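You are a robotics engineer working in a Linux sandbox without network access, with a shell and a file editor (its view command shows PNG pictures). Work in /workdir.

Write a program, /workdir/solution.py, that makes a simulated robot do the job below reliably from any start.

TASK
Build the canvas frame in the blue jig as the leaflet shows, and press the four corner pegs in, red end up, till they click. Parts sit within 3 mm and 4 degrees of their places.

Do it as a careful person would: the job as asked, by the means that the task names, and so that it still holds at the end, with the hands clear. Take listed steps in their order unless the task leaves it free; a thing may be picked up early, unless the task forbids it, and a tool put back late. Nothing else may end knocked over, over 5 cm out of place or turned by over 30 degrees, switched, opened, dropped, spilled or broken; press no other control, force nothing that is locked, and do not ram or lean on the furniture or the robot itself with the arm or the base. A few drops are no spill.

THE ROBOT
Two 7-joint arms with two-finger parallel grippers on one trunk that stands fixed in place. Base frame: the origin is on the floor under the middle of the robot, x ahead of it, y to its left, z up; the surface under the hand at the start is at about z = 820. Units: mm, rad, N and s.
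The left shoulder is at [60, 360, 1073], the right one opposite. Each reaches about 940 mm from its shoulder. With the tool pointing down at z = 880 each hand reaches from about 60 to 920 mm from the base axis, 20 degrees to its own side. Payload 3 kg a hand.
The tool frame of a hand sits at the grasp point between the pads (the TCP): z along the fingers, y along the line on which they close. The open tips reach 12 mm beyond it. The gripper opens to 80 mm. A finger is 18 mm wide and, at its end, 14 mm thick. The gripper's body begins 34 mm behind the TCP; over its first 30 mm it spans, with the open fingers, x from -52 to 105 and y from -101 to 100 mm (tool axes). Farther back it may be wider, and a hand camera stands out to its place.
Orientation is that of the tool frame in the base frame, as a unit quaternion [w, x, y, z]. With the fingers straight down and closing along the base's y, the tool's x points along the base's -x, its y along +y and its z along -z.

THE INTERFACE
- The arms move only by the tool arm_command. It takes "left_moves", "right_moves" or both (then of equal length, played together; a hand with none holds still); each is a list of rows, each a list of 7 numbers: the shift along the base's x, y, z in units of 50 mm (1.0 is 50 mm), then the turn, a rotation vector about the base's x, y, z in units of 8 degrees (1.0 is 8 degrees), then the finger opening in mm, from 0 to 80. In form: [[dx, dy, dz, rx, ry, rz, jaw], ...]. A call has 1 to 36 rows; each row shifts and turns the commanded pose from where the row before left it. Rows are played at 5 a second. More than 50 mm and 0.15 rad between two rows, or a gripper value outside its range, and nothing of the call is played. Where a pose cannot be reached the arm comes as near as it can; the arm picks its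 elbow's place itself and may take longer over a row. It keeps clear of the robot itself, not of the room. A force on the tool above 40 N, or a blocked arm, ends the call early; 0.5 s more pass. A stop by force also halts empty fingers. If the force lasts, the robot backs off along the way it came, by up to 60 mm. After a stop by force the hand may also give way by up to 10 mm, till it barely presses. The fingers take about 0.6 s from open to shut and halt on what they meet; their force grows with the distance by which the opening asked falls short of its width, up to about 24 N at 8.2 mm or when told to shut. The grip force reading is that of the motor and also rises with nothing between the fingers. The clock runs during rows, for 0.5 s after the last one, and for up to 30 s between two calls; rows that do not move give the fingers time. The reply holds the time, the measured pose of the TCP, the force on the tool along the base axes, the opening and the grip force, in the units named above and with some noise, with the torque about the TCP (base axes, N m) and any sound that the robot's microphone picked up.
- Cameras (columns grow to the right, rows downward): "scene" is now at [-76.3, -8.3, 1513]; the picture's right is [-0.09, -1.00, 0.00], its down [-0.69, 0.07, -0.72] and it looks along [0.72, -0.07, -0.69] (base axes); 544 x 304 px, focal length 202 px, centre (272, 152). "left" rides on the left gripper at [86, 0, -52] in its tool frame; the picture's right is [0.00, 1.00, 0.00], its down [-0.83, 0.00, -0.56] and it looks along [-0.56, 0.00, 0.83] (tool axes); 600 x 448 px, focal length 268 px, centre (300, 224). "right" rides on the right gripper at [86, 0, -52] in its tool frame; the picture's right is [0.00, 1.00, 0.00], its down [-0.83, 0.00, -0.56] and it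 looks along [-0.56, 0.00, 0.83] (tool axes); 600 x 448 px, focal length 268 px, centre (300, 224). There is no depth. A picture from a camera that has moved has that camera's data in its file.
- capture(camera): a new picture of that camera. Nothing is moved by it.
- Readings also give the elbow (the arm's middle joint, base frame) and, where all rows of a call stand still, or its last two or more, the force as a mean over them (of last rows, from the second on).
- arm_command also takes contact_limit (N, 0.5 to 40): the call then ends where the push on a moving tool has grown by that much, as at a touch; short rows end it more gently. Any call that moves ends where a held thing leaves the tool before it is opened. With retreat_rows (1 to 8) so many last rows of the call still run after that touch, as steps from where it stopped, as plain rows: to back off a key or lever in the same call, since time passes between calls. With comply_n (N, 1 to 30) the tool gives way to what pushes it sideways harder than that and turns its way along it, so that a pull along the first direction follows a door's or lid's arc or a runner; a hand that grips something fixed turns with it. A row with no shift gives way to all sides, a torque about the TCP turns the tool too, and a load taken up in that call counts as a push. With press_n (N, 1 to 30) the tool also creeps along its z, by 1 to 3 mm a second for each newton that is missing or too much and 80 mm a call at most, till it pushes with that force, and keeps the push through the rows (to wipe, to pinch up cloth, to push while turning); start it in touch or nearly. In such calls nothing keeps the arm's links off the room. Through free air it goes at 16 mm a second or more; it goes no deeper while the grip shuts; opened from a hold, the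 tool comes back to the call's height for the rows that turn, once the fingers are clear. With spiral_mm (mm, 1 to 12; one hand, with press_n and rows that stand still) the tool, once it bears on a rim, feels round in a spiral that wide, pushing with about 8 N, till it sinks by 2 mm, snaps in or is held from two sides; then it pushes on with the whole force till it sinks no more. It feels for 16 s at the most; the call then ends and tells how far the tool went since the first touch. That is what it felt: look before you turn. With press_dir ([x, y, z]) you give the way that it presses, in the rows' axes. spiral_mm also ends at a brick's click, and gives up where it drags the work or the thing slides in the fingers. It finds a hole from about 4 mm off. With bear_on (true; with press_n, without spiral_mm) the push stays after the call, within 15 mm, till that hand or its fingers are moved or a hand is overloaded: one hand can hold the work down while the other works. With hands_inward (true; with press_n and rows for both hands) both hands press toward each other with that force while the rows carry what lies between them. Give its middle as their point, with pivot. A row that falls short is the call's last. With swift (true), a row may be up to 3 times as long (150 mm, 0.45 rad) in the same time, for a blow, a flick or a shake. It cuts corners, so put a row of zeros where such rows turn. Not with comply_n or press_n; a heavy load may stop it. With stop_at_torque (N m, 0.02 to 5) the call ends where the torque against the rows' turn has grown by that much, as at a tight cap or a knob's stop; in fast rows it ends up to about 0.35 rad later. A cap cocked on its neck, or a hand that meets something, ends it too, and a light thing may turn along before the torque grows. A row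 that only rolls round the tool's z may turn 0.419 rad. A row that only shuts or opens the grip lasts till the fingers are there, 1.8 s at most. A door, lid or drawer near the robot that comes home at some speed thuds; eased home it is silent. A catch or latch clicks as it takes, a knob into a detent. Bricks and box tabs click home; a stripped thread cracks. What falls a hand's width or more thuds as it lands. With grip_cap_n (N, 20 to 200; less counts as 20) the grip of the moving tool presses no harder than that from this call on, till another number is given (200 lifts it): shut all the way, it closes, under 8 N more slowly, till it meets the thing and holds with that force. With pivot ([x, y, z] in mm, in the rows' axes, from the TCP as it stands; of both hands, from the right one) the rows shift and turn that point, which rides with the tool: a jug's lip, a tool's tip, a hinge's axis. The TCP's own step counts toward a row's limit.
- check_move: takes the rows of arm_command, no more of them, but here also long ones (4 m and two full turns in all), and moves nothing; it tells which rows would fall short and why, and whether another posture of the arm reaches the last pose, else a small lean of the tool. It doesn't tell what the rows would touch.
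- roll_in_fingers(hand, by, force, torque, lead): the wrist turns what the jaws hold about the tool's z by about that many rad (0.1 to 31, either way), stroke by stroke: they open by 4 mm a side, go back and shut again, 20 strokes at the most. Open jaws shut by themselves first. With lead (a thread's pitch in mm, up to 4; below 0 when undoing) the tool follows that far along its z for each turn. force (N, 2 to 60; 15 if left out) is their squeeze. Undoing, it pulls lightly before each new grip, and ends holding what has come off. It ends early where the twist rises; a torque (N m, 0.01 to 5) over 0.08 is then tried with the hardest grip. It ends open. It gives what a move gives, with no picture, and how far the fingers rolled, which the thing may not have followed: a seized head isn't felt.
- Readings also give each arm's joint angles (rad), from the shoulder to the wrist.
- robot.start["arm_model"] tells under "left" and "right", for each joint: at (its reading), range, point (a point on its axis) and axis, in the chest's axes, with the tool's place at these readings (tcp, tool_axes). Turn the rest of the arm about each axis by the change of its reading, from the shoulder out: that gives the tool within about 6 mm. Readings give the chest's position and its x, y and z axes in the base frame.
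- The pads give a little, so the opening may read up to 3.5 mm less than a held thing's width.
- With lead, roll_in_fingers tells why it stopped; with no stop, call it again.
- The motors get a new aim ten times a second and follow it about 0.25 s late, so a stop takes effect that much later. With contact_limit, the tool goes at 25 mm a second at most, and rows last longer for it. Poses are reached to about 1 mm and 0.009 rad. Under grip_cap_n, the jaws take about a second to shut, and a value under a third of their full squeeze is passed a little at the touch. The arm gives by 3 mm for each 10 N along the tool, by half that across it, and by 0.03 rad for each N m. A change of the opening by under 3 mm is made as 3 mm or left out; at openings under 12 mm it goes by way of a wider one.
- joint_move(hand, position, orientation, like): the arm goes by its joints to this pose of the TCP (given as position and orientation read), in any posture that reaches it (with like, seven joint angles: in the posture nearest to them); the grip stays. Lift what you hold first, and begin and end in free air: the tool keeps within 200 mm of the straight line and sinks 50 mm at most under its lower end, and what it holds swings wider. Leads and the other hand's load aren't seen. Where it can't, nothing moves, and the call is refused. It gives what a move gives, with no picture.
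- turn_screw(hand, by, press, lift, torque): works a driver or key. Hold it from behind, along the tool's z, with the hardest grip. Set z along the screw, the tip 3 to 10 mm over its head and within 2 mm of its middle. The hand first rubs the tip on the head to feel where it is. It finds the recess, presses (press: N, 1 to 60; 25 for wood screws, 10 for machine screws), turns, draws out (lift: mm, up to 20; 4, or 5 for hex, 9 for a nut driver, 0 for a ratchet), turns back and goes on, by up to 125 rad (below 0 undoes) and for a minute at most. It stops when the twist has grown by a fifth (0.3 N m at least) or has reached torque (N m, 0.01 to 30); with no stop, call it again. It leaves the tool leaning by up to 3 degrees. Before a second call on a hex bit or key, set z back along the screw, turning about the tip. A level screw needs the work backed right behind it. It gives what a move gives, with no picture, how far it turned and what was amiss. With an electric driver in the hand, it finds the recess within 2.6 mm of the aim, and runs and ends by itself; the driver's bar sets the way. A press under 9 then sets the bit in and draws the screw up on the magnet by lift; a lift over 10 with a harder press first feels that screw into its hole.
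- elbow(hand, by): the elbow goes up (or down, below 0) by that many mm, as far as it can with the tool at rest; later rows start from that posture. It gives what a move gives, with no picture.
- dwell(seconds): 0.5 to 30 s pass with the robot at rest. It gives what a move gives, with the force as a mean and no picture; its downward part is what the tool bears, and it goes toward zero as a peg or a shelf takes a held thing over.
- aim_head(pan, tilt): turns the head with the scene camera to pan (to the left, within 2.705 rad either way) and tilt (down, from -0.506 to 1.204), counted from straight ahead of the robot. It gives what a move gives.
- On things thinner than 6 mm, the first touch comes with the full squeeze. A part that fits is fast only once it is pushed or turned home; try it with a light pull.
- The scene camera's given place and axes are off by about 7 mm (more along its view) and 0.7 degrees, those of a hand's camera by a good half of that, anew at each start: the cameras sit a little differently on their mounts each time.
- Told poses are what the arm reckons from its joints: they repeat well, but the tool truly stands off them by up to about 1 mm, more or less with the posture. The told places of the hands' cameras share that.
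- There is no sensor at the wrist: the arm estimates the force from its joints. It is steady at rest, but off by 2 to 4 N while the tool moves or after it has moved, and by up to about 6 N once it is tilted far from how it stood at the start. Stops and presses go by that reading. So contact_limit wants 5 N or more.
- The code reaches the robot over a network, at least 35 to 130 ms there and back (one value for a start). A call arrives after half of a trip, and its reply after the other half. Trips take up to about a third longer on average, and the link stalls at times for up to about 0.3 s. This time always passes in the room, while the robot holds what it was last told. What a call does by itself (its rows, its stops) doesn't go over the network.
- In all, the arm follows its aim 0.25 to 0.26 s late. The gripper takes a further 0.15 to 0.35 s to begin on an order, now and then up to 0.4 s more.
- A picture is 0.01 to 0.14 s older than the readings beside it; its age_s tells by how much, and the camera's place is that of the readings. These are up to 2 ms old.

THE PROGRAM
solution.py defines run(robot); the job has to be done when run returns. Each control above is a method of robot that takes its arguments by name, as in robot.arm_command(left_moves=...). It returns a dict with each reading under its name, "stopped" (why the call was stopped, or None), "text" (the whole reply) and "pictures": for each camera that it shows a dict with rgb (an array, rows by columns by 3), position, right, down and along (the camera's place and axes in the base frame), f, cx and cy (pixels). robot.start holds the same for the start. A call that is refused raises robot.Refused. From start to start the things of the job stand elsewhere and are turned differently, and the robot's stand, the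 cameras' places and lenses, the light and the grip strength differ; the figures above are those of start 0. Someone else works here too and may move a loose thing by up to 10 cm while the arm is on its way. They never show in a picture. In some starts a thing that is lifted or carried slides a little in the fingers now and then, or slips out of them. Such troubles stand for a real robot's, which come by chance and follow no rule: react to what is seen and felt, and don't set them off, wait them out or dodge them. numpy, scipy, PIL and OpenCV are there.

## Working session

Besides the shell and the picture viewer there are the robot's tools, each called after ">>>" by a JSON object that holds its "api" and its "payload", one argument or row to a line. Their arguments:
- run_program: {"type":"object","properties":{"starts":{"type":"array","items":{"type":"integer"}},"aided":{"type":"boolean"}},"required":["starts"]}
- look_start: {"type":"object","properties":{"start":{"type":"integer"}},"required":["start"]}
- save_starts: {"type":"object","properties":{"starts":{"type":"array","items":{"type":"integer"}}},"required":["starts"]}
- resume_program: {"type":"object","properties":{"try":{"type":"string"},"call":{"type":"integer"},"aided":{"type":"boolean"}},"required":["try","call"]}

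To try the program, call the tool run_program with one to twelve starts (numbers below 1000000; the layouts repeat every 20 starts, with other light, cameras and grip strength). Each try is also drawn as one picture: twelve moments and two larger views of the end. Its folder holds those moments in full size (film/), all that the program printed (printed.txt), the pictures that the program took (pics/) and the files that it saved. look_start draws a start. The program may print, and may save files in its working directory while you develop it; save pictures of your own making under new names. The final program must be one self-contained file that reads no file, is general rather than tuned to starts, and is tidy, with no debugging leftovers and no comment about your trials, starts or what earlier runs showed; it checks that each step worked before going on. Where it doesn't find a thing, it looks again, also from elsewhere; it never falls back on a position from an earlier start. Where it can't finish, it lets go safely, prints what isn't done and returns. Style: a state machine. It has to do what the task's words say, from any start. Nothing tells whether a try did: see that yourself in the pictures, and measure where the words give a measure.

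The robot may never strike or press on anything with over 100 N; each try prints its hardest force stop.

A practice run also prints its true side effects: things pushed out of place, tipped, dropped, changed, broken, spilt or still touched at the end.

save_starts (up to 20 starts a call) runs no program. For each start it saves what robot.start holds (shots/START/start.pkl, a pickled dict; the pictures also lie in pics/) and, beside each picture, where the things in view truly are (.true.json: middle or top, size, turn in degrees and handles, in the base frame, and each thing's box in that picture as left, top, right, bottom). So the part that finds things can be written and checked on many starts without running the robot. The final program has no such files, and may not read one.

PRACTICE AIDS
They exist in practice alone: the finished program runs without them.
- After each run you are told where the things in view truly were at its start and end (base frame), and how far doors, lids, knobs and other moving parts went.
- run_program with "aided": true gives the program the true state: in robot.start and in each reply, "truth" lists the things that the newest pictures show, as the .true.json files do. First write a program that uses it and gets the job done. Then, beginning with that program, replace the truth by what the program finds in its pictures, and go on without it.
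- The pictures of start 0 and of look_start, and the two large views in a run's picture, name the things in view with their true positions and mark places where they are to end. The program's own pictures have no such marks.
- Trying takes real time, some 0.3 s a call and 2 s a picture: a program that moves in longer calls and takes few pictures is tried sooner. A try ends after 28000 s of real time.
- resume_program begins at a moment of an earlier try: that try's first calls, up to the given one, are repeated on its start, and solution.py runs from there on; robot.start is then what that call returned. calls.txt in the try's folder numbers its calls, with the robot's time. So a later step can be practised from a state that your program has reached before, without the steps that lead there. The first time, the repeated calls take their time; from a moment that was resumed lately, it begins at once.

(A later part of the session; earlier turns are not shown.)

```bash
cd /workdir; cat runs/022_start0/out.txt | head -100; cat src/a_geometry.py src/b_vision.py
```

```text
[226] SEARCH cross brace r #3 pic0
[231]   follow True short [   0.3 -190.6    2.8] y0.1 t1.2 m0.74 | sh[   0 -191    5]y0t0
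[231]   discover True cross [ -10.  -159.2    9.8] y179.6 t132.7 m0.83 | cr[ -10 -160   12]y-1t133
[231]   nothing more True []
[231]   ALL lo[-74  -1  11]y-90t0 sh[   0 -191    5]y0t0 lo[74 -1 11]y-90t0 sh[   0 -341    5]y0t0 cr[ -10 -160   12]y-1t133 pe[ 80 240  10]y-90t0 pe[ 80 188  10]y-90t0
[231] APPROACH cross brace r #7 pic2
[231] SHOVE cross brace r #7 pic2
[260]   shoved 2 short [   0.3 -190.6    2.8] y0.1 t1.2 [  0.  -22.   -1.5] at [   0.3 -190.6   24.2]
[260] SEARCH cross brace r #12 pic2
[266]   discover True cross [ -10.  -164.3    2.9] y179.6 t178.8 m0.87 | cr[ -10 -165    5]y-1t180
[266]   discover True short [   0.5 -209.5    3.2] y-0.4 t0.2 m0.91 | sh[   0 -210    5]y-1t0
[266]   nothing more True []
[266]   ALL lo[-74  -1  11]y-90t0 sh[   0 -210    5]y-1t0 lo[74 -1 11]y-90t0 sh[   0 -341    5]y0t0 cr[ -10 -165    5]y-1t180 pe[ 80 240  10]y-90t0 pe[ 80 188  10]y-90t0
[266] APPROACH cross brace r #16 pic4
[266] SHOVE cross brace r #16 pic4
[303]   shoved 2 short [   0.5 -209.5    3.2] y-0.4 t0.2 [ 0.  -8.  -1.5] at [   0.5 -209.5   24.3]
[303] SEARCH cross brace r #20 pic4
[308]   discover True cross [ -10.  -164.4    3.1] y179.5 t179.4 m0.87 | cr[ -10 -165    5]y-1t180
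[308]   discover True short [   0.1 -216.8    3.2] y-0.3 t0.4 m0.91 | sh[   0 -217    5]y0t0
[308]   nothing more True []
[308]   ALL lo[-74  -1  11]y-90t0 sh[   0 -217    5]y0t0 lo[74 -1 11]y-90t0 sh[   0 -341    5]y0t0 cr[ -10 -165    5]y-1t180 pe[ 80 240  10]y-90t0 pe[ 80 188  10]y-90t0
[308] APPROACH cross brace r #24 pic6
[332]   follow True cross [ -10.1 -164.1    3.5] y179.5 t180.0 m0.86 | cr[ -10 -165    5]y-1t180
[334]   follow True cross [  -9.6 -164.     3.5] y179.5 t179.9 m0.78 | cr[ -10 -165    5]y-1t180
[334] GRASP cross brace r #28 pic8
[340]   grip LIFT [-15.   0.  -7.] up -2 w 26.000000000000004 25.5 yaw 0 lean 1
[340] LIFT cross brace r #31 pic8
[341]   held True m0.89 [ 0.3 -0.2 -0.2] [-0.6  0.3  0.1] w 25.5 | err[ 0.6  0.7 -2. ] t180
[341] CARRY cross brace r #33 pic9
[351]   carried cross [ -0.2 245.1  37.5] y-90.0 t179.7 aside [ -0.5 245.    3. ] yaw 90 lean 0
[351] SET_DOWN cross brace r #34 pic9
[351]   held True m0.74 [-0.5  0.1  3.4] [ 0.3  4.1 -0.1] w 25.5 | err[ 0.5  0.6 -0.8] t175
[355]   lowered [ -0.3 244.7   3.6] miss [-0.2  0.3 -3.1] [ 0.   0.1 -0.1] F [-3.4, -2.0, 4.7] | cr[ -1 243   5]y90t180
[355] RELEASE cross brace r #36 pic10
[360]   follow True cross [ -0.5 244.1   3.7] y-89.7 t179.9 m0.81 | cr[  0 243   5]y90t180
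[360] APPROACH cross brace r #40 pic11
[360] SHOVE cross brace r #40 pic11
[378]   shoved 4 cross [ -0.5 244.1   3.7] y-89.7 t179.9 [-22.   -0.1  -5.5] at [-21.5 244.   24.9]
[378] SEARCH cross brace l #45 pic11
[385]   follow True peg [ 79.9 345.8   7.7] y-0.0 t0.0 m0.82 | pe[ 80 344  10]y-90t0
[385]   follow True peg [ 80.  293.6   8.1] y-0.0 t0.0 m0.83 | pe[ 80 292  10]y-90t0
[385]   follow True peg [ 80.  241.5   8.1] y-0.0 t0.0 m0.84 | pe[ 80 240  10]y-90t0
[385]   follow True peg [ 80.1 189.3   8. ] y-0.0 t0.0 m0.85 | pe[ 80 188  10]y-90t0
[385]   discover True cross [-13.2 244.8   7.2] y93.9 t89.3 m0.76 | cr[-13 243   9]y89t90
[385]   nothing more True []
[385]   ALL lo[-74  -1  11]y-90t0 sh[   0 -217    5]y0t0 lo[74 -1 11]y-90t0 sh[   0 -341    5]y0t0 cr[-13 243   9]y89t90 pe[ 80 344  10]y-90t0 pe[ 80 292  10]y-90t0 pe[ 80 240  10]y-90t0 pe[ 80 188  10]y-90t0
[385] APPROACH cross brace l #50 pic13
[385] SHOVE cross brace l #50 pic13
[411]   shoved 4 cross [-13.2 244.8   7.2] y93.9 t89.3 [-22.    0.2  -5.5] at [-30.3 245.   32.4]
[411] SEARCH cross brace l #54 pic13
[417]   follow True peg [ 79.7 345.8   7.8] y-0.0 t0.0 m0.85 | pe[ 80 344  10]y-90t0
[417]   follow True peg [ 79.6 293.7   8. ] y-0.0 t0.0 m0.84 | pe[ 80 292  10]y-90t0
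[417]   follow True peg [ 79.8 241.7   7.8] y-0.0 t0.0 m0.85 | pe[ 80 240  10]y-90t0
[417]   follow True peg [ 79.7 189.6   8.1] y-0.0 t0.0 m0.86 | pe[ 80 188  10]y-90t0
[417]   discover True cross [-21.  244.8   3.3] y89.3 t1.3 m0.86 | cr[-20 244   5]y89t0
[417]   nothing more True []
[417]   ALL lo[-74  -1  11]y-90t0 sh[   0 -217    5]y0t0 lo[74 -1 11]y-90t0 sh[   0 -341    5]y0t0 cr[-20 244   5]y89t0 pe[ 80 344  10]y-90t0 pe[ 80 292  10]y-90t0 pe[ 80 240  10]y-90t0 pe[ 80 188  10]y-90t0
[417] APPROACH cross brace l #58 pic15
[435]   follow True cross [-20.6 244.8   3.4] y89.3 t0.8 m0.83 | cr[-20 244   5]y89t0
[437]   follow True cross [-20.7 244.7   3.4] y89.3 t0.4 m0.83 | cr[-20 244   5]y89t0
[437] GRASP cross brace l #62 pic17
[443]   grip LIFT [15.  0.  7.] up 2 w 26.0 25.5 yaw -91 lean 0
[443] LIFT cross brace l #65 pic17
[444]   held True m0.79 [-0.  -0.2  0.4] [ 0.   0.1 -0. ] w 25.5 | err[-0.9  0.4 -2.1] t0
[444] CARRY cross brace l #67 pic18
[452]   carried cross [ 1.   1.4 37. ] y-179.5 t0.2 aside False yaw 0 lean 0
[452] INSERT cross brace l #68 pic18
[452]   held True m0.73 [0.  0.1 0.1] [0.3 0.5 0.1] w 25.5 | err[-0.3  1.  -2.2] t1
[452]   sight miss [ -0.9  -1.3 -27.3] [ 0.5 -0.6  0.1] goal [0.  0.1 9.4]
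[454]   held True m0.64 [ 0.   0.1 -0.1] [0.4 0.4 0.1] w 25.5 | err[-0.3  0.6 -2. ] t0
[454]   sight miss [ -0.4   0.2 -12.5] [0.1 0.  0.1] goal [-0.3  0.3  9.3]
[458]   lowered [-0.3 -0.2  9.2] miss [-0.1  0.5 -2.8] [-0.2  0.   0.1] F [-2.5, 1.8, 7.3] | cr[ 0 -1 11]y-180t0
[458] RELEASE cross brace l #73 pic20
[463]   follow True cross [-2.4 -0.   9.4] y-179.7 t0.7 m0.80 | cr[ 0 -1 11]y-180t0
[463] APPROACH left short bar l #77 pic21
[471]   follow True short [   0.2 -216.4    3.9] y-0.4 t0.1 m0.93 | sh[   0 -217    5]y0t0
[472]   follow True short [   0.5 -216.3    3.7] y-0.4 t0.3 m0.88 | sh[   0 -217    5]y0t0
[472] GRASP left short bar r #82 pic23
[478]   grip LIFT [-15.   0.   7.] up 2 w 32.0 31.5 yaw -1 lean 0
[478] LIFT left short bar r #85 pic23
[480]   held True m0.84 [ 0.6 -0.1  0.8] [ 0.2 -0.  -0.1] w 31.5 | err[-0.   0.8 -1.3] t0
[480] CARRY left short bar r #87 pic24
[489]   carried short [  0.3 104.1  41.4] y0.8 t0.2 aside False yaw 1 lean 0
[489] INSERT left short bar r #88 pic24
[489]   held True m0.89 [ 0.1  0.  -0.1] [ 0.  -0.3 -0. ] w 31.5 | err[-0.   0.7 -1.3] t0
[489]   sight miss [ -0.5   0.3 -32.2] [-0.2  0.3 -0.4] goal [ -0.3 104.4   9.4]
[492]   held True m0.88 [ 0.1  0.  -0.1] [ 0.1 -0.2  0. ] w 31.5 | err[-0.8  0.5 -1.5] t0
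[492]   sight miss [ -0.1  -0.4 -12.1] [-0.2  0.2 -0. ] goal [ -0.6 104.5   9.3]
[495]   lowered [ -0.8 104.    9.7] miss [ 0.2  0.5 -3.4] [-0.   0.1 -0.2] F [-1.4, -2.1, 6.0] | sh[ -1 103  11]y0t0
[495] RELEASE left short bar r #93 pic26
[500]   follow True short [ -1.3 104.3   9.5] y0.3 t0.0 m0.93 | sh[ -1 103  11]y0t0
[500] APPROACH right short bar r #97 pic27
[504]   follow True short [   0.4 -340.2    3.9] y0.0 t0.5 m0.94 | sh[   0 -341    5]y0t0
[506]   follow True short [   0.7 -340.1    3.7] y0.0 t0.1 m0.89 | sh[   0 -341    5]y0t0
[506] GRASP right short bar r #101 pic29
[511]   grip LIFT [-15.   0.   7.] up 2 w 32.0 31.5 yaw 0 lean 0
[511] LIFT right short bar r #104 pic29
[513]   held True m0.80 [ 0.1 -0.1  0.1] [-0.   0.4 -0.1] w 31.5 | err[ 0.1  0.2 -1.7] t0
[513] CARRY right short bar r #106 pic30
[521]   carried short [   0.8 -105.2   36.8] y0.8 t0.1 aside False yaw 1 lean 0
"""Builds the canvas frame in its jig and presses the four corner pegs home.

The hand cameras find each thing by fitting a model of its edges to their
pictures. A state machine then takes the parts in the leaflet's order, checks
every step by sight and by touch, and goes back a step where one has failed.
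Lengths are in mm, forces in N, and angles in degrees unless they are called rad.
"""
from copy import copy
from enum import Enum, auto
from itertools import product

import cv2
import numpy as np
from scipy.spatial.transform import Rotation

UP = np.array([0.0, 0.0, 1.0])


# ---------------------------------------------------------------- geometry

def unit(vectors):
    return vectors / np.maximum(np.linalg.norm(vectors, axis=-1, keepdims=True), 1e-9)


def turn(x=0.0, y=0.0, z=0.0):
    """The rotation matrix of a rotation vector."""
    return Rotation.from_rotvec([x, y, z], degrees=True).as_matrix()


def rotation_vector(matrix):
    return Rotation.from_matrix(matrix).as_rotvec(degrees=True)


def angle_between(a, b):
    return np.degrees(np.arccos(np.clip(unit(a) @ unit(b), -1.0, 1.0)))


def ramp(values, low, high):
    """0 up to low, 1 from high on, and a straight line between."""
    return np.clip((values - low) / (high - low), 0, 1)


def grid(*axes):
    return np.stack(np.meshgrid(*axes, indexing="ij"), -1).reshape(-1, len(axes))


def span(limit, step):
    """Evenly spaced values from -limit to limit, zero among them."""
    count = int(np.ceil(limit / step))
    return np.linspace(-limit, limit, 2 * count + 1)


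class Pose:
    """A rigid placement: position t and rotation matrix R."""

    def __init__(self, t=(0.0, 0.0, 0.0), R=None):
        self.t = np.array(t, float)
        self.R = np.eye(3) if R is None else R

    def __call__(self, points):
        return np.asarray(points, float) @ self.R.T + self.t

    def __matmul__(self, other):
        return Pose(self(other.t), self.R @ other.R)

    def local(self, points):
        return (np.asarray(points, float) - self.t) @ self.R

    def inverse(self):
        return Pose(-self.t @ self.R, self.R.T)

    def shifted(self, shift):
        return Pose(self.t + shift, self.R)

    def at_height(self, z):
        return Pose((self.t[0], self.t[1], z), self.R)

    def nudged(self, twist):
        """This pose after a shift and a turn in its own axes."""
        return self @ Pose(twist[:3], turn(*twist[3:]))

    def twist_to(self, other):
        return np.r_[self.local(other.t), rotation_vector(self.R.T @ other.R)]

    def angle_to(self, other):
        return np.linalg.norm(self.twist_to(other)[3:])

    @property
    def yaw(self):
        """How far the y axis is turned about the vertical."""
        return np.degrees(np.arctan2(-self.R[0, 1], self.R[1, 1]))

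    @property
    def tilt(self):
        return angle_between(self.R[:, 2], UP)


# ------------------------------------------------------------------ shapes

def box(x, y, z):
    """The low and the high corner of a box that spans three ranges."""
    return np.sort(np.array([x, y, z], float), axis=1).T


def line(a, b, step=3.0):
    """Samples (point, direction) along a straight edge, short of its ends."""
    a, b = np.array(a, float), np.array(b, float)
    length = np.linalg.norm(b - a)
    count = max(1, round((length - 2.0) / step))
    along = 1.0 + (np.arange(count) + 0.5) / count * (length - 2.0)
    way = (b - a) / length
    return np.hstack([a + along[:, None] * way, np.tile(way, (count, 1))])


def rectangle(x, y, z, step=3.0):
    """Samples of a level rectangle, anticlockwise as seen from above."""
    (x0, x1), (y0, y1) = sorted(x), sorted(y)
    corners = [(x0, y0, z), (x1, y0, z), (x1, y1, z), (x0, y1, z)]
    return np.vstack([line(corners[k - 1], corners[k], step) for k in range(4)])


def arc(x, z, radius, count, start=0.0, end=360.0):
    """Samples of a level arc round (x, 0, z)."""
    a = np.radians(start + (np.arange(count) + 0.5) / count * (end - start))
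    way, zero = np.sign(end - start), np.zeros(count)
    return np.stack([x + radius * np.cos(a), radius * np.sin(a), z + zero,
                     -way * np.sin(a), way * np.cos(a), zero], 1)


class Shape:
    """What a thing looks like, in its own axes.

    boxes make up its bulk and edges are samples of all its edges; the main ones
    are those along x, or round the top of a peg. outline holds the samples that
    stand out from above, and flank those that do so when y points up. Seen from
    there, the side that has more of the tint (weights of red, green and blue)
    lies to their left. A shape without an outline is round about its z.
    """

    def __init__(self, name, boxes, edges, outline=None, tint=None, flank=None):
        self.name = name
        self.boxes = np.array(boxes)
        self.edges = np.vstack(edges)
        self.round = outline is None
        self.outline = None if self.round else np.vstack(outline).astype(np.float32)
        self.flank = flank and np.vstack(flank).astype(np.float32)
        self.tint = tint
        self.main = self.edges[:, 2] > 13 if self.round else np.abs(self.edges[:, 3]) > 0.999
        self.half = np.abs(self.boxes).max(axis=(0, 1))
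        self.cloud = np.vstack([
            grid(*[np.linspace(lo, hi, 2 + int((hi - lo) / 7)) for lo, hi in b.T])
            for b in self.boxes])


def bar_shape(name, half_width, profile, slabs, tops, holes):
    """A bar along x: its side profile, the slabs in it, its top faces and its holes."""
    y = (-half_width, half_width)
    edges, flank = [arc(x, z, 6.3, 20) for x, z in holes], []
    for (x0, z0), (x1, z1) in zip(profile, profile[1:] + profile[:1]):
        edges.append(line((x0, y[0], z0), (x0, y[1], z0), 2.0))
        edges += [line((x0, side, z0), (x1, side, z1)) for side in y]
        flank.append(line((x1, y[1], z1), (x0, y[1], z0), 9.0 if z0 == z1 else 3.0))
    outline = [rectangle(x, y, z, 9.0) for x, z in tops]
    outline += [arc(x, z, 6.3, 8, 360.0, 0.0) for x, z in holes]
    return Shape(name, [box(x, y, z) for x, z in slabs], edges, outline, (0.4, 0.6, 0.0), flank)


def long_bar_shape():
    half = [(120, -9), (120, 0), (87.3, 0), (87.3, 9), (13.6, 9), (13.6, 0)]
    return bar_shape(
        "long bar", 16.0, half + [(-x, z) for x, z in half[::-1]],
        slabs=[((-120, 120), (-9, 0)), ((13.6, 87.3), (-9, 9)), ((-87.3, -13.6), (-9, 9))],
        tops=[((s * a, s * b), z) for s in (1, -1) for a, b, z in ((13.6, 87.3, 9), (87.3, 120, 0))],
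        holes=[(104, 0), (-104, 0)])


def cross_bar_shape(name, half_width, holes):
    half = [(57.5, -9), (57.5, 0), (90, 0), (90, 9)]
    return bar_shape(
        name, half_width, half + [(-x, z) for x, z in half[::-1]],
        slabs=[((-90, 90), (0, 9)), ((-57.5, 57.5), (-9, 9))],
        tops=[((-90, 90), 9)], holes=holes)


def peg_shape():
    """A peg along z, with the red end at the top."""
    sides = [line((0, y, -10), (0, y, 11.5), 2.0) for y in (-6, 6)]
    bulk = [box((-3.5, 3.5), (-6, 6), (-14, 14)), box((-6, 6), (-3.5, 3.5), (-10, 10))]
    return Shape("peg", bulk, sides + [arc(0, 14, 4.8, 16), arc(0, -14, 4.2, 12)])


def jig_shape():
    """The jig, from the middle of its floor; the long bars lie along its y."""
    plate = ((-102, 102), (-132, 132))
    boxes = [box(*plate, (-FLOOR, 0))]
    edges = [rectangle(*plate, 0), rectangle(*plate, -FLOOR)]
    stops = [((55, 100), (120.6, 130.3), 13.0, 2.5), ((90.6, 100), (85, 120.5), 8.3, 2.5),
             ((50.5, 57.3), (50.5, 70), 6.3, 1.6)]
    for sx, sy, (x, y, top, bevel) in product((1, -1), (1, -1), stops):
        x, y, inset = sx * np.array(x), sy * np.array(y), np.array([bevel, -bevel])
        boxes.append(box(x, y, (0, top)))
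        edges += [rectangle(x, y, 0), rectangle(x, y, top - 2.8),
< truncated lines 303-344 >
....norm(np.maximum(outside, 0), axis=2) + np.minimum(outside.max(2), 0)
        return gap.min(1)

    def hides(self, points, eye):
        """Which points the body hides from the eye."""
        local = self.pose.local(points)[:, None]
        ray = self.pose.local(eye) - local
        ray[np.abs(ray) < 1e-6] = 1e-6
        a = (self.shape.boxes[:, 0] + 0.4 - local) / ray
        b = (self.shape.boxes[:, 1] - 0.4 - local) / ray
        enter, leave = np.minimum(a, b).max(2), np.maximum(a, b).min(2)
        return (np.maximum(enter, 0) < np.minimum(leave, 1)).any(1)


# ------------------------------------------------------------------ seeing

MOUNT_DOUBT = (5.0, 5.0, 5.0, 0.6, 0.6, 0.6)
ARM_DOUBT = (0.4, 0.4, 0.4, 0.08, 0.08, 0.08)


class View:
    """A picture from a hand camera, and where it was taken.

    The camera stands at its told place, corrected by the hand's mount and by
    a sway of this one picture. Both are estimated along with the things.
    """

    def __init__(self, picture, tool, opening, mount):
        self.rgb = picture["rgb"].astype(np.float32)
        self.smooth = cv2.GaussianBlur(self.rgb, (0, 0), 0.7)
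        red, green, _ = cv2.split(cv2.GaussianBlur(self.rgb, (0, 0), 1.0) + 5)
        self.redness = np.log(red / green)
        overexposed = ramp(red, 250, 258) * ramp(self.redness, 0.53, 0.62)
        self.redness += 0.4 * overexposed
        self.f = picture["f"]
        self.centre = np.array([picture["cx"] - 0.5, picture["cy"] - 0.5])
        axes = np.array([picture["right"], picture["down"], picture["along"]]).T
        self.told = Pose(tool.t, Rotation.from_matrix(axes).as_matrix())
        self.tool, self.opening, self.mount = tool, opening, mount
        self.sway = Body(None, Pose(), ARM_DOUBT)
        self.fields = {}
        self.clear = self.clear_pixels()

    @property
    def pose(self):
        return self.told @ self.mount.pose @ self.sway.pose

    def project(self, points):
        seen = self.pose.local(points)
        return seen[:, :2] / np.maximum(seen[:, 2:], 1.0) * self.f + self.centre

    def clear_pixels(self):
        """Which pixels show something other than the hand itself."""
        clear = np.zeros(self.rgb.shape[:2], np.uint8)
        clear[4:-4, 4:-4] = 1
        w, margin = self.opening / 2, 1.0 if self.mount.doubt is None else 5.0
        pad = [(w, 12), (w + 14, 12), (w + 16, -8), (w, -9)]
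        stem = [(w + 6, -8), (w + 16, -6), (w + 28, -32), (w + 8, -32)]
        pieces = [[(x, s * y, z) for x in (-9, 9) for y, z in piece]
                  for s in (1, -1) for piece in (pad, stem)]
        pieces.append([(x, y, -34) for x in (-20, 20) for y in (-100, 100)])
        for piece in pieces:
            swollen = (np.array(piece)[:, None] + margin * grid(*[(-1, 1)] * 3)).reshape(-1, 3)
            corners = self.project(self.tool(swollen)).astype(np.int32)
            cv2.fillConvexPoly(clear, cv2.convexHull(corners), 0)
        return clear.astype(bool)

    def without(self, bodies):
        """This view with the edges of known bodies blanked out."""
        blank = np.zeros(self.clear.shape, np.uint8)
        for body in bodies:
            points = body.pose(Match(body, self, bodies, 1.0).local)
            radii = (5.0 if body.shape.round else 2.0) * self.f / self.pose.local(points)[:, 2]
            for (u, v), radius in zip(np.rint(self.project(points)), radii):
                cv2.circle(blank, (int(u), int(v)), round(radius + 0.5), 1, -1)
        view = copy(self)
        view.clear, view.fields = self.clear & (blank == 0), {}
        return view

    def red_spots(self, count):
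        """The directions in which the picture has its most striking red spots."""
        rise = cv2.GaussianBlur(self.redness, (0, 0), 3) - cv2.GaussianBlur(self.redness, (0, 0), 9)
        peaks = (rise == cv2.dilate(rise, np.ones((9, 9)))) & (self.redness > 0.5) & self.clear
        pixels = np.argwhere(peaks)[np.argsort(-rise[peaks])[:count], ::-1]
        return np.c_[(pixels - self.centre) / self.f, np.ones(len(pixels))] @ self.pose.R.T

    def shows(self, points):
        rows, columns = self.clear.shape
        u, v = np.rint(self.project(points)).T
        clear = self.clear[v.clip(0, rows - 1).astype(int), u.clip(0, columns - 1).astype(int)]
        return clear & (self.pose.local(points)[:, 2] > 25)

    def field(self, tint, blur):
        """Arrows across the picture's edges toward the tint, spread by blur pixels."""
        if (tint, None) not in self.fields:
            level = np.log(cv2.GaussianBlur(self.rgb, (0, 0), 1.0) + 12) @ np.float32(tint)
            dx, dy = (cv2.Sobel(level, cv2.CV_32F, *d) / 8 for d in ((1, 0), (0, 1)))
            size = np.hypot(dx, dy) + 1e-6
            thin = cv2.Canny(np.int16(dx * 8000), np.int16(dy * 8000), 80, 120, L2gradient=True)
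            sharp = ramp(size - cv2.GaussianBlur(size, (0, 0), 3), 0.003, 0.015)
            weight = (thin > 0) * self.clear * sharp / size
            self.fields[tint, None] = np.float32(np.dstack([dx * weight, dy * weight]))
        if (tint, blur) not in self.fields:
            arrows = cv2.GaussianBlur(self.fields[tint, None], (0, 0), blur) * (2.5 * blur)
            arrows /= np.maximum(np.linalg.norm(arrows, axis=2, keepdims=True), 1)
            self.fields[tint, blur] = np.dstack([arrows, self.clear.astype(np.float32)])
        return self.fields[tint, blur]

    def nearest_edges(self, pixels, normals, reach):
        """How far along each normal the best edge within reach lies, and its contrast."""
        steps = np.arange(-reach - 1, reach + 1.01, 0.25)
        track = pixels[:, None] + normals[:, None] * steps[:, None]
        beside = (normals[:, ::-1] * (1, -1))[:, None]
        colours = sum(cv2.remap(self.smooth, np.float32(track + k * beside), None, cv2.INTER_CUBIC)
                      for k in (-1, 0, 1)) / 3
        contrast = np.linalg.norm(colours[:, 4:] - colours[:, :-4], axis=2)
        contrast /= np.sqrt(colours.mean(axis=(1, 2)) + 10)[:, None]
        offsets = steps[3:-3]
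        before, here, after = contrast[:, :-2], contrast[:, 1:-1], contrast[:, 2:]
        merit = ((here >= before) & (here > after)) * here * np.exp(-(offsets / reach) ** 2)
        best = np.arange(len(merit)), merit.argmax(1)
        a, b, c = before[best], here[best], after[best]
        between = 0.125 * (a - c) / np.minimum(a - 2 * b + c, -1e-6)
        return offsets[best[1]] + between.clip(-0.25, 0.25), b * (merit[best] > 0)


def facing(positions, rotations, eye):
    """Rotations turned about their z so that their x points toward the eye."""
    z = rotations[..., 2]
    y = unit(np.cross(z, eye - positions))
    return np.stack([np.cross(y, z), y, z], -1)


class Match:
    """The edge samples of a body that a view should show, and the edges found by them."""

    def __init__(self, body, view, others, reach):
        self.body, self.view = body, view
        eye, pose = view.pose.t, body.pose
        if body.shape.round:
            pose = Pose(pose.t, facing(pose.t, pose.R, eye))
        points, ways = pose(body.shape.edges[:, :3]), body.shape.edges[:, 3:] @ pose.R.T
        keep = np.flatnonzero(view.shows(points))
        for screen in [Body(body.shape, pose)] + [b for b in others if b is not body]:
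            keep = keep[~screen.hides(points[keep], eye)]
        points, self.kept = points[keep], keep
        self.local = body.pose.local(points)
        pixels = view.project(points)
        self.normals = unit(view.project(points + 0.1 * ways[keep]) - pixels)[:, ::-1] * (1, -1)
        self.offsets, contrast = (view.nearest_edges(pixels, self.normals, reach)
                                  if len(keep) else np.zeros((2, 0)))
        self.found = pixels + self.normals * self.offsets[:, None]
        self.weights = ramp(contrast, 0.25, 1.25)
        self.borne = self.weights * np.exp(-(self.offsets / 0.9) ** 2)

    def equations(self):
        """The misses in pixels, and each unknown's effect on them."""
        camera, points = self.view.pose, self.body.pose(self.local)
        seen = camera.local(points)
        misses = ((self.view.project(points) - self.found) * self.normals).sum(1)
        inward = -(self.normals * seen[:, :2]).sum(1) / seen[:, 2]
        pull = np.c_[self.normals, inward] * (self.view.f / seen[:, 2:]) @ camera.R.T

        def effect(pose):
            moment = np.radians(np.cross(points - pose.t, pull))
            return np.hstack([pull @ pose.R, moment @ pose.R])

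        of_camera = -effect(camera)
        return misses, [(self.body, effect(self.body.pose)),
                        (self.view.mount, of_camera), (self.view.sway, of_camera)]


def adjust(bodies, views, free, screens=(), reaches=(4, 3, 2, 1.5, 1.5)):
    """Moves the free poses till the edges of the bodies lie on those of the pictures."""
    slot = {id(body): slice(6 * k, 6 * k + 6) for k, body in enumerate(free)}
    firmness = np.concatenate([body.doubt for body in free]) ** -2.0
    others = list(bodies) + list(screens)
    for reach in reaches:
        matches = [Match(body, view, others, reach) for body in bodies for view in views]
        for _ in range(3):
            normal = np.diag(firmness)
            slope = firmness * np.concatenate([b.prior.twist_to(b.pose) for b in free])
            for match in matches:
                misses, effects = match.equations()
                weights = match.weights / (1 + (misses / (0.3 * reach)) ** 2)
                effects = [(slot[id(b)], e) for b, e in effects if id(b) in slot]
                for rows, a in effects:
                    slope[rows] += a.T @ (weights * misses)
                    for columns, b in effects:
                        normal[rows, columns] += a.T @ (weights[:, None] * b)
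            step = -np.linalg.solve(normal, slope)
            for body in free:
                body.pose = body.pose.nudged(step[slot[id(body)]])


def support(body, views, screens=()):
    """The share of the visible edges that the pictures bear out; both kinds must do well."""
    matches = [Match(body, view, screens, 2.0) for view in views]
    borne = np.concatenate([m.borne for m in matches])
    kept = np.concatenate([m.kept for m in matches])
    shares = [borne[kind[kept]].sum() / max(kind[kept].sum(), 0.08 * kind.sum())
              for kind in (body.shape.main, ~body.shape.main)]
    return np.sqrt(shares[0] * shares[1])


def in_camera(view, t, R, points):
    """The x, y and z of points in a view's axes, one row for each of many poses."""
    t, R = np.float32(view.pose.local(t)), np.float32(view.pose.R.T @ R)
    return [R[:, k] @ np.float32(points).T + t[:, k:k + 1] for k in range(3)]


def sample(view, image, x, y, z):
    """An image's values where points in the view's axes appear."""
    scale = np.float32(view.f) / np.maximum(z, 1)
    cx, cy = np.float32(view.centre)
    return cv2.remap(image, x * scale + cx, y * scale + cy, cv2.INTER_LINEAR)


def outline_votes(shape, view, t, R, blur):
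    """How much of an outline lies on edges of its tint, and how much of it is in view."""
    outline = shape.outline if R[0, 2, 2] > 0.4 else shape.flank
    x, y, z = in_camera(view, t, R, outline[:, :3])
    dx, dy, dz = in_camera(view, np.tile(view.pose.t, (len(t), 1)), R, outline[:, 3:])
    dx, dy = dx * z - x * dz, dy * z - y * dz
    arrows = sample(view, view.field(shape.tint, blur), x, y, z)
    across = (arrows[..., 0] * dy - arrows[..., 1] * dx) / (np.hypot(dx, dy) + 1e-6)
    return (across * arrows[..., 2]).mean(1), arrows[..., 2].mean(1)


def peg_votes(view, t, R, blur):
    """The same for a peg: it is redder than what lies round it, and only its top is bright red.

    The lower part of an upright peg doesn't count, as it may stand in a hole.
    """
    rim = np.array([(0, 6 * s, z, 0, s, 0) for s in (1, -1) for z in (-8, -3, 2, 6, 10)]
                   + [(-4 * s, y, 14 * s, -0.7 * s, 0, 0.7 * s) for s in (1, -1) for y in (-2, 2)])
    margin = (0.5 + 0.4 * blur) * rim[:, 3:]
    face = [(0, -2.5, 14), (0, 0, 14), (0, 2.5, 14), (6, 0, 6), (6, 0, 2)]
    upright = R[:, 2:, 2] > 0.9
    R = facing(t, R, view.pose.t)
    frontal = (R[..., 2] * unit(view.pose.t - t)).sum(1)
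    R = R * np.where(frontal[:, None] > 0, (1, 1, 1), (1, -1, -1))[:, None]
    image = np.dstack([view.redness, np.float32(view.clear)])
    inner, outer, end = (sample(view, image, *in_camera(view, t, R, points))
                         for points in (rim[:, :3] - margin, rim[:, :3] + margin, face))
    shown = inner[..., 1] * outer[..., 1] * ~(upright & (rim[:, 2] < 0))
    contrast = np.tanh((inner - outer)[..., 0] / 0.12) * ramp(inner[..., 0], 0.42, 0.56)
    top, flank = (part.mean(1) for part in np.split(ramp(end[..., 0], 0.8, 1.1), [3], axis=1))
    weight = 0.8 * np.clip(2.5 * frontal, -1, 1) * end[:, :3, 1].mean(1)
    stray = flank + 2 * ramp(outer[..., 0], 0.8, 1.1).mean(1)
    votes = (contrast * shown).mean(1) + weight * top - stray
    return votes, shown.mean(1) + np.maximum(weight, 0)


def likeness(shape, views, positions, rotations, blur):
    """For many poses at once, how well the pictures agree with the shape, from 0 to 1."""
    votes = np.zeros((2, len(positions)))
    for view, start in product(views, range(0, len(positions), 4000)):
        chunk = slice(start, start + 4000)
        t, R = positions[chunk], rotations[chunk]
        votes[:, chunk] += (peg_votes(view, t, R, blur) if shape.round
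                            else outline_votes(shape, view, t, R, blur))
    return votes[0] / (votes[1] + 0.15 * len(views))


def offspring(pose, twists):
    """The positions and rotations of a pose under many twists."""
    turns = Rotation.from_rotvec(twists[:, 3:], degrees=True).as_matrix()
    return pose(twists[:, :3]), pose.R @ turns


def search(shape, views, seeds, scatter, count=4, blur=4.0):
    """The likeliest distinct poses of a shape, grown from seeds (positions, rotations).

    scatter is how far, along and about its own axes, a seed may lie from the truth.
    """
    positions, rotations = seeds
    merit = likeness(shape, views, positions, rotations, blur)
    ends = rotations @ (shape.half * np.eye(3)[shape.half.argmax()])
    dice, found = np.random.default_rng(0), []
    while len(found) < count and (merit > 0.02).any():
        k = merit.argmax()
        pose = Pose(positions[k], rotations[k])
        apart = np.minimum(*(np.linalg.norm(ends + s * ends[k], axis=1) for s in (1, -1)))
        merit[np.linalg.norm(positions - pose.t, axis=1) + apart < 0.12 * shape.half.max() + 4] = 0
        for size in (1.0, 0.8, 0.6, 0.45, 0.3, 0.2):
            twists = dice.normal(size=(250, 6)) * scatter * size
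            twists[0] = 0
            t, R = offspring(pose, twists)
            k = likeness(shape, views, t, R, max(1.0, round(blur * size))).argmax()
            pose = Pose(t[k], R[k])
        found.append(pose)
    return found
```

```bash
cd /workdir; cat src/c_arm.py src/d_scene.py
```

```text
# -------------------------------------------------------------------- arms

DOWN = np.diag([-1.0, 1.0, -1.0])   # fingers down, camera on the robot's side
TIP = 12.0                          # the fingertips beyond the TCP
WRIST = 207.0                       # the wrist behind the TCP
REACH = 795.0                       # from the shoulder to the wrist


def hand_points(opening):
    """Points on the fingers, under the hand's body and round the wrist, in the tool's axes."""
    w = opening / 2
    pad = grid(span(9, 4.5), w + np.linspace(0, 14, 4), np.linspace(-8, TIP, 5))
    stem = grid(span(9, 9), w + np.array([8, 16, 24]), (-28, -18))
    palm = grid(np.linspace(-52, 105, 12), span(101, 13), (-34,))
    fingers = np.vstack([pad, stem])
    return np.vstack([fingers, fingers * (1, -1, 1), palm, arc(0, -WRIST, 25, 12)[:, :3]])


class Arm:
    """One arm, with its gripper and its camera."""

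    def __init__(self, robot, side):
        self.robot, self.side = robot, side
        self.outward = 1.0 if side == "left" else -1.0
        self.reading = robot.start
        self.opening = 80.0
        chest = Pose(robot.start["chest position"], np.array(robot.start["chest axes"]).T)
        self.shoulder = chest(robot.start["arm_model"][side]["point"][0])
        self.rest = Pose(self.shoulder + (370, 110 * self.outward, -30), DOWN)
        picture = robot.capture(camera=side)["pictures"][side]
        offset = picture["position"] - self.tool.t
        self.mount = Body(None, Pose([offset @ picture[k] for k in ("right", "down", "along")]),
                          MOUNT_DOUBT)

    @property
    def tool(self):
        w, x, y, z = self.reading[self.side + "_orientation"]
        return Pose(self.reading[self.side + "_position"],
                    Rotation.from_quat([x, y, z, w]).as_matrix())

    @property
    def width(self):
        return self.reading[self.side + "_gripper_width"]

    def stretch(self, point, along=-UP):
        """How far out the wrist is when the fingers point along a direction at a point."""
        return np.linalg.norm((point - WRIST * along - self.shoulder)[:2])

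    def heading(self, tool):
        """A tool pose's yaw, counted the way that the wrist has to turn to get there."""
        return ((tool.yaw * self.outward + 240) % 360 - 240) * self.outward

    def can_take(self, tool):
        """Whether the arm reaches a tool pose and its wrist bends and turns that far."""
        lean, yaw = angle_between(tool.R[:, 2], -UP), self.heading(tool) * self.outward
        turns = -190 < yaw < 70 if lean < 25 else lean < 56 and abs(yaw) < 45
        return turns and self.stretch(tool.t, tool.R[:, 2]) <= REACH

    def blend(self, start, end, share):
        """The tool pose so far along the way from start to end."""
        spin = self.heading(end) - self.heading(start)
        lean = rotation_vector(turn(z=-spin) @ end.R @ start.R.T)
        return Pose(start.t + share * (end.t - start.t),
                    turn(z=share * spin) @ turn(*share * lean) @ start.R)

    def play(self, goals=(), speed=200.0, still=2, **options):
        """Takes the tool through poses in straight lines; True if nothing stopped it."""
        rows, poses = [], [self.tool, *goals]
        for start, end in zip(poses, goals):
            shift, spin = end.t - start.t, rotation_vector(end.R @ start.R.T)
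            count = int(np.ceil(max(np.linalg.norm(shift) * 5 / speed, np.linalg.norm(spin) / 7)))
            rows += [np.r_[shift / 50, spin / 8] / max(count, 1)] * count
        rows = [row.tolist() + [self.opening] for row in rows + [np.zeros(6)] * still]
        for k in range(0, len(rows), 36):
            moves = {self.side + "_moves": rows[k:k + 36]}
            self.reading = self.robot.arm_command(**moves, **options)
            if self.reading["stopped"]:
                return False
        return True

    def move(self, *goals, **options):
        """Goes through tool poses and makes good any miss of the last; True if it got there."""
        for way in (goals, goals[-1:], goals[-1:]):
            if not self.play(way, **options):
                return False
            if np.linalg.norm(self.tool.t - way[-1].t) < 2.0 and self.tool.angle_to(way[-1]) < 1.2:
                return True
        return False

    def feel(self, goal, force):
        """Goes gently toward a tool pose till the push has grown by force."""
        self.play([goal], 15.0, contact_limit=force)

    def set_opening(self, opening):
        self.opening = float(opening)
        if not self.play(still=4, grip_cap_n=200):
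            self.play(still=4)

    def wait(self, seconds):
        self.reading = self.robot.dwell(seconds=seconds)

    def look(self):
        picture = self.robot.capture(camera=self.side)["pictures"][self.side]
        return View(picture, self.tool, self.width, self.mount)


# ------------------------------------------------------------------- scene

STOCK = {LONG: 2, BRACE: 1, SHORT: 2, PEG: 4}
SURE = 0.45                         # the evidence for a thing where it was expected,
FAIRLY_SURE = 0.56                  # where a close look finds it,
VERY_SURE = 0.62                    # and where a glance does
PROUD = 7.0                         # a peg in its hole before it is pressed, above its seat
SEATED_DOUBT = (0.4, 0.4, 0.15, 0.1, 0.1, 0.2)
FOUND_DOUBT = (4, 4, 2, 5, 5, 4)
UPRIGHT = np.eye(3)
ON_SIDE = turn(x=90)                # a bar with its y up
UPSIDE_DOWN = turn(x=180)
LYING = turn(z=180) @ turn(y=-90)   # a peg with its x up and its red end away from the robot


def level_seeds(centre, reach, step, heights, yaws):
    """Level poses all round a point."""
    seeds = grid(span(reach[0], step), span(reach[1], step), heights, yaws)
    turns = Rotation.from_rotvec(seeds[:, 3:] * UP, degrees=True).as_matrix()
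    return seeds[:, :3] + (centre[0], centre[1], 0), turns


def twists_within(limits, steps):
    return grid(*[span(limit, step) for limit, step in zip(limits, steps)])


def same_looking(shape, pose):
    """The poses, with the same side up, in which a shape looks as it does in this one."""
    step = 360 if pose.tilt > 45 else 10 if shape.round else 180
    return [pose @ Pose(R=turn(z=a)) for a in range(0, 360, step)]


def peg_seeds(view, heights, tilt):
    """Poses of pegs that would show as the red spots of a view."""
    rays, eye = view.red_spots(40), view.pose.t
    rays = rays[rays[:, 2] < -0.1]
    spots = (eye + rays[:, None] * ((heights - eye[2]) / rays[:, 2:])[..., None]).reshape(-1, 3)
    turns = [turn(z=yaw) @ turn(y=tilt) for yaw in range(0, 360, 20 if tilt else 360)]
    anchors = (13, 4, -5) if tilt else (13,)
    positions = [spots - anchor * R[:, 2] for R in turns for anchor in anchors]
    return np.vstack(positions), np.repeat(turns, len(anchors) * len(spots), axis=0)


def evidence(body, views, screens=()):
    """How well the pictures bear a body out, from 0 to 1."""
    if body.shape.round:
        return likeness(body.shape, views, body.pose.t[None], body.pose.R[None], 1.5)[0]
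    return support(body, views, screens)


def fits(shape, poses, views, doubt, prior=None, screens=(), judge=evidence):
    """Fits the shape from each of the poses; gives merits and bodies, the best first."""
    found = []
    for pose in poses:
        body = Body(shape, prior or pose, doubt)
        body.pose = pose
        adjust([body], views, [body], screens, reaches=(4, 2.5, 1.5, 1.5))
        surprise = np.linalg.norm(body.prior.twist_to(body.pose) / body.doubt)
        found.append((judge(body, views, screens) - 0.01 * surprise, body))
    return sorted(found, key=lambda fit: -fit[0])


def slid(best, views, screens):
    """Likely poses with the same long edges as the best fits of a bar: slid along or rolled over."""
    bars, poses = [], []
    for merit, bar in best:
        if merit > 0.25 and all(np.linalg.norm(bar.pose.t - other.pose.t) > 5 for other in bars):
            bars.append(bar)
    for bar in bars[:3]:
        trials = [bar.pose.nudged((x, 0, 0, roll, 0, 0)) for x in span(42, 2) for roll in (0, 180)]
        poses += sorted(trials, key=lambda pose: -support(Body(bar.shape, pose), views, screens))[:4]
    return poses


class Slot:
    """A place in the frame, in the jig's axes, and the part that has been put there."""

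    def __init__(self, name, shape, x, y, yaw=0.0):
        self.name, self.shape = name, shape
        self.pose = Pose((x, y, shape.half[2]), turn(z=yaw))
        self.part = None
        self.done = False
        self.tries = self.regrips = 0


class Scene:
    """What is known of the jig, the board under it, the peg rack and the parts."""

    def __init__(self):
        self.jig = self.board = self.rack = None
        self.parts = []
        self.slots = [Slot("far long bar", LONG, 74, 0, 90), Slot("near long bar", LONG, -74, 0, 90),
                      Slot("cross brace", BRACE, 0, 0),
                      Slot("left short bar", SHORT, 0, 104), Slot("right short bar", SHORT, 0, -104),
                      Slot("far right peg", PEG, 74, -104), Slot("near right peg", PEG, -74, -104),
                      Slot("far left peg", PEG, 74, 104), Slot("near left peg", PEG, -74, 104)]

    @property
    def floor(self):
        return self.jig.pose.t[2]

    def placed(self):
        return [slot.part for slot in self.slots if slot.part]

    def loose(self):
        return [part for part in self.parts if part not in self.placed()]

    def besides(self, part):
        bodies = [self.board, self.jig, self.rack] + self.parts
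        return [body for body in bodies if body and body is not part]

    def missing(self):
        shapes = [part.shape for part in self.parts]
        return [shape for shape, count in STOCK.items() if shapes.count(shape) < count]

    def forget(self, part):
        self.parts = [other for other in self.parts if other is not part]
        for slot in self.slots:
            if slot.part is part:
                slot.part, slot.done = None, False

    def gaps(self, points, ignored=None):
        """How far points lie from the table and from what is known to be on it."""
        gaps = [body.distance(points) for body in self.besides(ignored)]
        return np.min(gaps + [points[:, 2] - self.floor + TABLE], axis=0)

    # The jig

    def find_jig(self, views, surface):
        """Looks for the jig in pictures from cameras that are not calibrated yet."""
        best = SURE
        for view in views:
            seeds = level_seeds(view.tool.t, (240, 400), 8, surface + np.array([20, 40]), span(44, 4))
            for pose in search(JIG, [view], seeds, np.array([4, 4, 6, 0, 0, 2]), 3):
                merit = likeness(JIG, [view], pose.t[None], pose.R[None], 1.5)[0]
                if merit > best:
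                    best, self.jig = merit, Body(JIG, pose, (10, 10, 10, 0.05, 0.05, 2))
                    self.board = Body(BOARD, pose)
        return self.jig is not None

    def calibrate(self, views, earlier):
        """Finds the jig's pose and the camera's mount together; True if they fit the views."""
        jig = self.jig
        for view in views:
            seeds = offspring(jig.pose, twists_within((24, 24, 20, 0, 0, 0), (3, 3, 4, 1, 1, 1)))
            poses = search(JIG, [view], seeds, np.array([2, 2, 2, 0.5, 0.5, 0.5]), 3)
            for _, seen in fits(JIG, poses, [view], (3, 3, 3, 1, 1, 1))[:1]:
                view.sway.pose = view.pose.inverse() @ jig.pose @ seen.pose.inverse() @ view.pose
        every = earlier + views
        free = [jig, *{view.mount for view in every}, *(view.sway for view in every)]
        adjust([jig], every, free, reaches=(2, 2))
        for view in views:
            view.sway.pose = Pose()
        adjust([jig], every, free, reaches=(2.5, 2, 1.5, 1.5))
        self.board.pose = jig.pose
        return all(support(jig, [view]) > SURE for view in views)

    def register(self, view):
        """Corrects a view's sway and the seated bars by the frame; False if that has moved."""
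        bars = [part for part in self.placed() if not part.shape.round]
        for bar in bars:
            bar.expect(bar.pose, SEATED_DOUBT)
        others = [part for part in self.parts if part not in bars]
        adjust([self.jig] + bars, [view], [view.sway] + bars, others, reaches=(3, 2, 1.5))
        return not any(self.belied(body, view) for body in [self.jig] + bars)

    def belied(self, body, view):
        """Whether a view should show a good deal of a body, and does not."""
        borne = Match(body, view, self.besides(body), 2.0).borne
        return len(borne) > (160 if body is self.jig else 80) and borne.mean() < 0.25

    def refind_frame(self, view):
        """Finds the jig again, and forgets those parts of the frame that are no longer in it."""
        jig, view.sway.pose = self.jig, Pose()
        seeds = offspring(jig.pose, twists_within((110, 110, 0, 0, 0, 30), (5, 5, 1, 1, 1, 3)))
        poses = [jig.pose] + search(JIG, [view], seeds, np.array([3, 3, 0, 0, 0, 2]), 3)
        _, seen = fits(JIG, poses, [view], (3, 3, 0.3, 0.05, 0.05, 2))[0]
        shift = seen.pose @ jig.pose.inverse()
        for body in [jig] + self.placed():
            body.pose = shift @ body.pose
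        self.register(view)
        for part in self.placed():
            if self.belied(part, view):
                self.forget(part)

    # The parts

    def settle(self, part):
        """Evens out the pose of a part by how it must rest; what is on its side has x or y up."""
        pose = part.pose
        if not part.shape.round:
            part.pose = pose @ Pose(R=turn(z=180 * (pose.R[2, 1] < -0.5)))
            return
        if pose.tilt < 10:
            part.pose = level = Pose(pose((0, 0, 10)) - 10 * UP)
        else:
            part.pose = Pose(pose.t, facing(pose.t, pose.R, pose.t + UP))
            level = Pose(pose.t, turn(z=part.pose.yaw) @ turn(y=-90))
        column = level.t - span(4, 0.25)[:, None] * UP
        sunk = self.gaps(column - np.abs(level.R[2]) @ PEG.half * UP, part) < 0
        if sunk.any() and not sunk[0] and part.pose.angle_to(level) < 20:
            part.pose = Pose(column[sunk.argmax() - 1], level.R)

    def follow(self, part, views, doubt=(4, 4, 2, 2, 2, 3)):
        """Refits a part near where it was thought to be; False if it is not there.

        The doubt is in the room's axes. A peg that lies is tried both ways round.
        """
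        shape, others, found = part.shape, self.besides(part), []
        lying = shape.round and part.pose.tilt > 60
        doubt = (np.reshape(doubt, (2, 3)) @ np.abs(part.pose.R)).ravel() * (1 + lying * np.repeat((0, 1), 3))
        limits = np.r_[2 * doubt[:3], doubt[3:] * (np.abs(part.pose.R[2]) > 0.8)]
        limits[5] *= not shape.round
        for flip in (0, 180)[:1 + lying]:
            prior = part.pose @ Pose(R=turn(x=flip))
            seeds = offspring(prior, twists_within(limits, [2] * 6))
            poses = [prior] + search(shape, views, seeds, doubt / 2, 2, 3.0)
            found += fits(shape, poses, views, doubt, prior, others)
        _, seen = max(found, key=lambda fit: fit[0])
        if evidence(seen, views[-1:], others) < SURE:
            return False
        part.pose = seen.pose
        self.settle(part)
        return True

    def footing(self, feet, play):
        """Which of these places have a surface or a hole for a peg to stand on or in."""
        solid = np.minimum(self.board.distance(feet), self.jig.distance(feet))
        return (self.gaps(feet) < play) & (solid > -play)

    def possible(self, body):
        """Whether a part could be there: not behind the board, borne, and not inside another."""
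        if self.board.pose.local(body.pose.t)[0] > BOARD.half[0]:
            return False
        if body.shape.round and any(np.linalg.norm(p.pose.t - body.pose.t) < 10 for p in self.parts):
            return False
        if body.shape.round and body.pose.tilt < 25:
            return self.footing(body.pose([(0, 0, -PEG.half[2])]), 6)[0]
        gap = self.gaps(body.points()).min()
        swallowed = any(body.distance(part.points()).min() < -4 for part in self.loose())
        return -3.5 < gap < (6 if body.shape.round else 3.5) and not swallowed

    def candidates(self, shape, views, spot, tilt, thorough):
        """Poses round a spot in which a shape may lie, so far tilted."""
        if shape.round:
            t, R = peg_seeds(views[-1], self.floor + np.arange(-TABLE + 5, 55, 3), tilt)
            keep = np.linalg.norm((t - spot)[:, :2], axis=1) < 200
            if not tilt:
                keep &= self.footing(t - PEG.half[2] * UP, 3.5)
            scatter = (2, 2, 2, 10, 10, 0) if tilt else (2, 2, 0.7, 2, 2, 0)
            return search(shape, views, (t[keep], R[keep]), np.array(scatter), 10, 3.0)
        rests = [-FLOOR] if not thorough else [-FLOOR, 4, 18] if tilt else [-FLOOR, 0, 6, 12, 19]
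        heights = self.floor + np.array(rests) + np.abs(turn(x=tilt)[2]) @ shape.half
        t, R = level_seeds(spot, (130, 150), 5, heights, np.arange(0, 360 if tilt else 180, 4))
        scatter = (3, 3, 1, 0, 0, 2) if not thorough else (3, 3, 3, 4, 3, 3) if tilt else (3, 3, 4, 10, 4, 2)
        return search(shape, views, (t, R @ turn(x=tilt)), np.array(scatter), 10)

    def discover(self, views, spot, thorough):
        """Looks round a spot for missing parts, if thorough for tilted ones too; True if it found any.

        It takes one peg at a time, as two that it finds together may be the same.
        """
        known, found, needed = self.besides(None), [], FAIRLY_SURE if thorough else VERY_SURE
        for shape in self.missing():
            alike = [body for body in known if body.shape.round or not shape.round]
            rest = [view.without(alike) for view in views]
            poses = [pose for tilt in ((0, 45, 90) if thorough else (0,))
                     for pose in self.candidates(shape, rest, spot, tilt, thorough)]
            best = fits(shape, poses, rest, FOUND_DOUBT, None, known)
            if thorough and not shape.round:
                best = [((merit + support(bar, rest, known)) / 2, bar) for merit, bar in
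                        fits(shape, slid(best, views, known), views, FOUND_DOUBT, None, known)]
            found += best
        for merit, body in sorted(found, key=lambda fit: 0.06 * (10 < fit[1].pose.tilt % 90 < 80) - fit[0]):
            if merit >= needed and body.shape in self.missing() and self.possible(body):
                self.parts.append(body)
                self.settle(body)
                if body.shape.round:
                    break
        return len(self.besides(None)) > len(known)

    def take_stock(self, views, spot, thorough):
        """Checks on the loose parts that the views show, and looks there for missing ones."""
        for part in self.loose():
            near = np.linalg.norm((part.pose.t - spot)[:2]) < 160
            shown = min(view.shows(part.points()).mean() for view in views)
            if near and shown > 0.6 and not self.follow(part, views):
                self.forget(part)
        while self.discover(views, spot, thorough):
            pass
        pegs = [part.pose.t for part in self.parts if part.shape is PEG]
        if len(pegs) > 2 and not self.rack:
            self.rack = Body(RACK, Pose(np.median(pegs, axis=0), self.board.pose.R).at_height(self.floor))

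    # The frame

    def misfit(self, slot, part):
        """A part's offset from a slot in the jig's axes, and the angle between them."""
        pose = self.jig.pose.inverse() @ part.pose
        if slot.shape.round:
            return pose.t - slot.pose.t, pose.tilt
        return pose.t - slot.pose.t, min(map(slot.pose.angle_to, same_looking(slot.shape, pose)))

    def sits_in(self, slot, part):
        """Whether a bar is seated in the slot, or a peg stands in its hole."""
        if part.shape is not slot.shape:
            return False
        offset, angle = self.misfit(slot, part)
        if slot.shape.round:
            return np.linalg.norm(offset[:2]) < 3.5 and offset[2] < 14 and angle < 12
        return np.linalg.norm(offset) < 2.6 and angle < 2.2

    def aim(self, slot):
        """Where a slot's part has to go, given how the parts under it really lie."""
        pose = self.jig.pose @ slot.pose
        if slot.shape is LONG:
            return pose
        if slot.shape is PEG:
            bar = min((p for p in self.placed() if p.shape is SHORT),
                      key=lambda p: np.linalg.norm(p.pose.t - pose.t))
            hole = bar.pose((74 * np.sign(bar.pose.local(pose.t)[0]), 0, 0))
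            return Pose((hole[0], hole[1], pose.t[2] + PROUD), pose.R)
        far, near = (s.part.pose for s in self.slots[:2])
        y, leftward = slot.pose.t[1], self.jig.pose.R[:, 1]
        laps = [bar.t + (y + 0.5 * np.sign(y)) * bar.R[:, 0] * np.sign(bar.R[:, 0] @ leftward)
                for bar in (far, near)]
        middle, way = (laps[0] + laps[1]) / 2, laps[0] - laps[1]
        return Pose((middle[0], middle[1], pose.t[2]), turn(z=np.degrees(np.arctan2(way[1], way[0]))))
```

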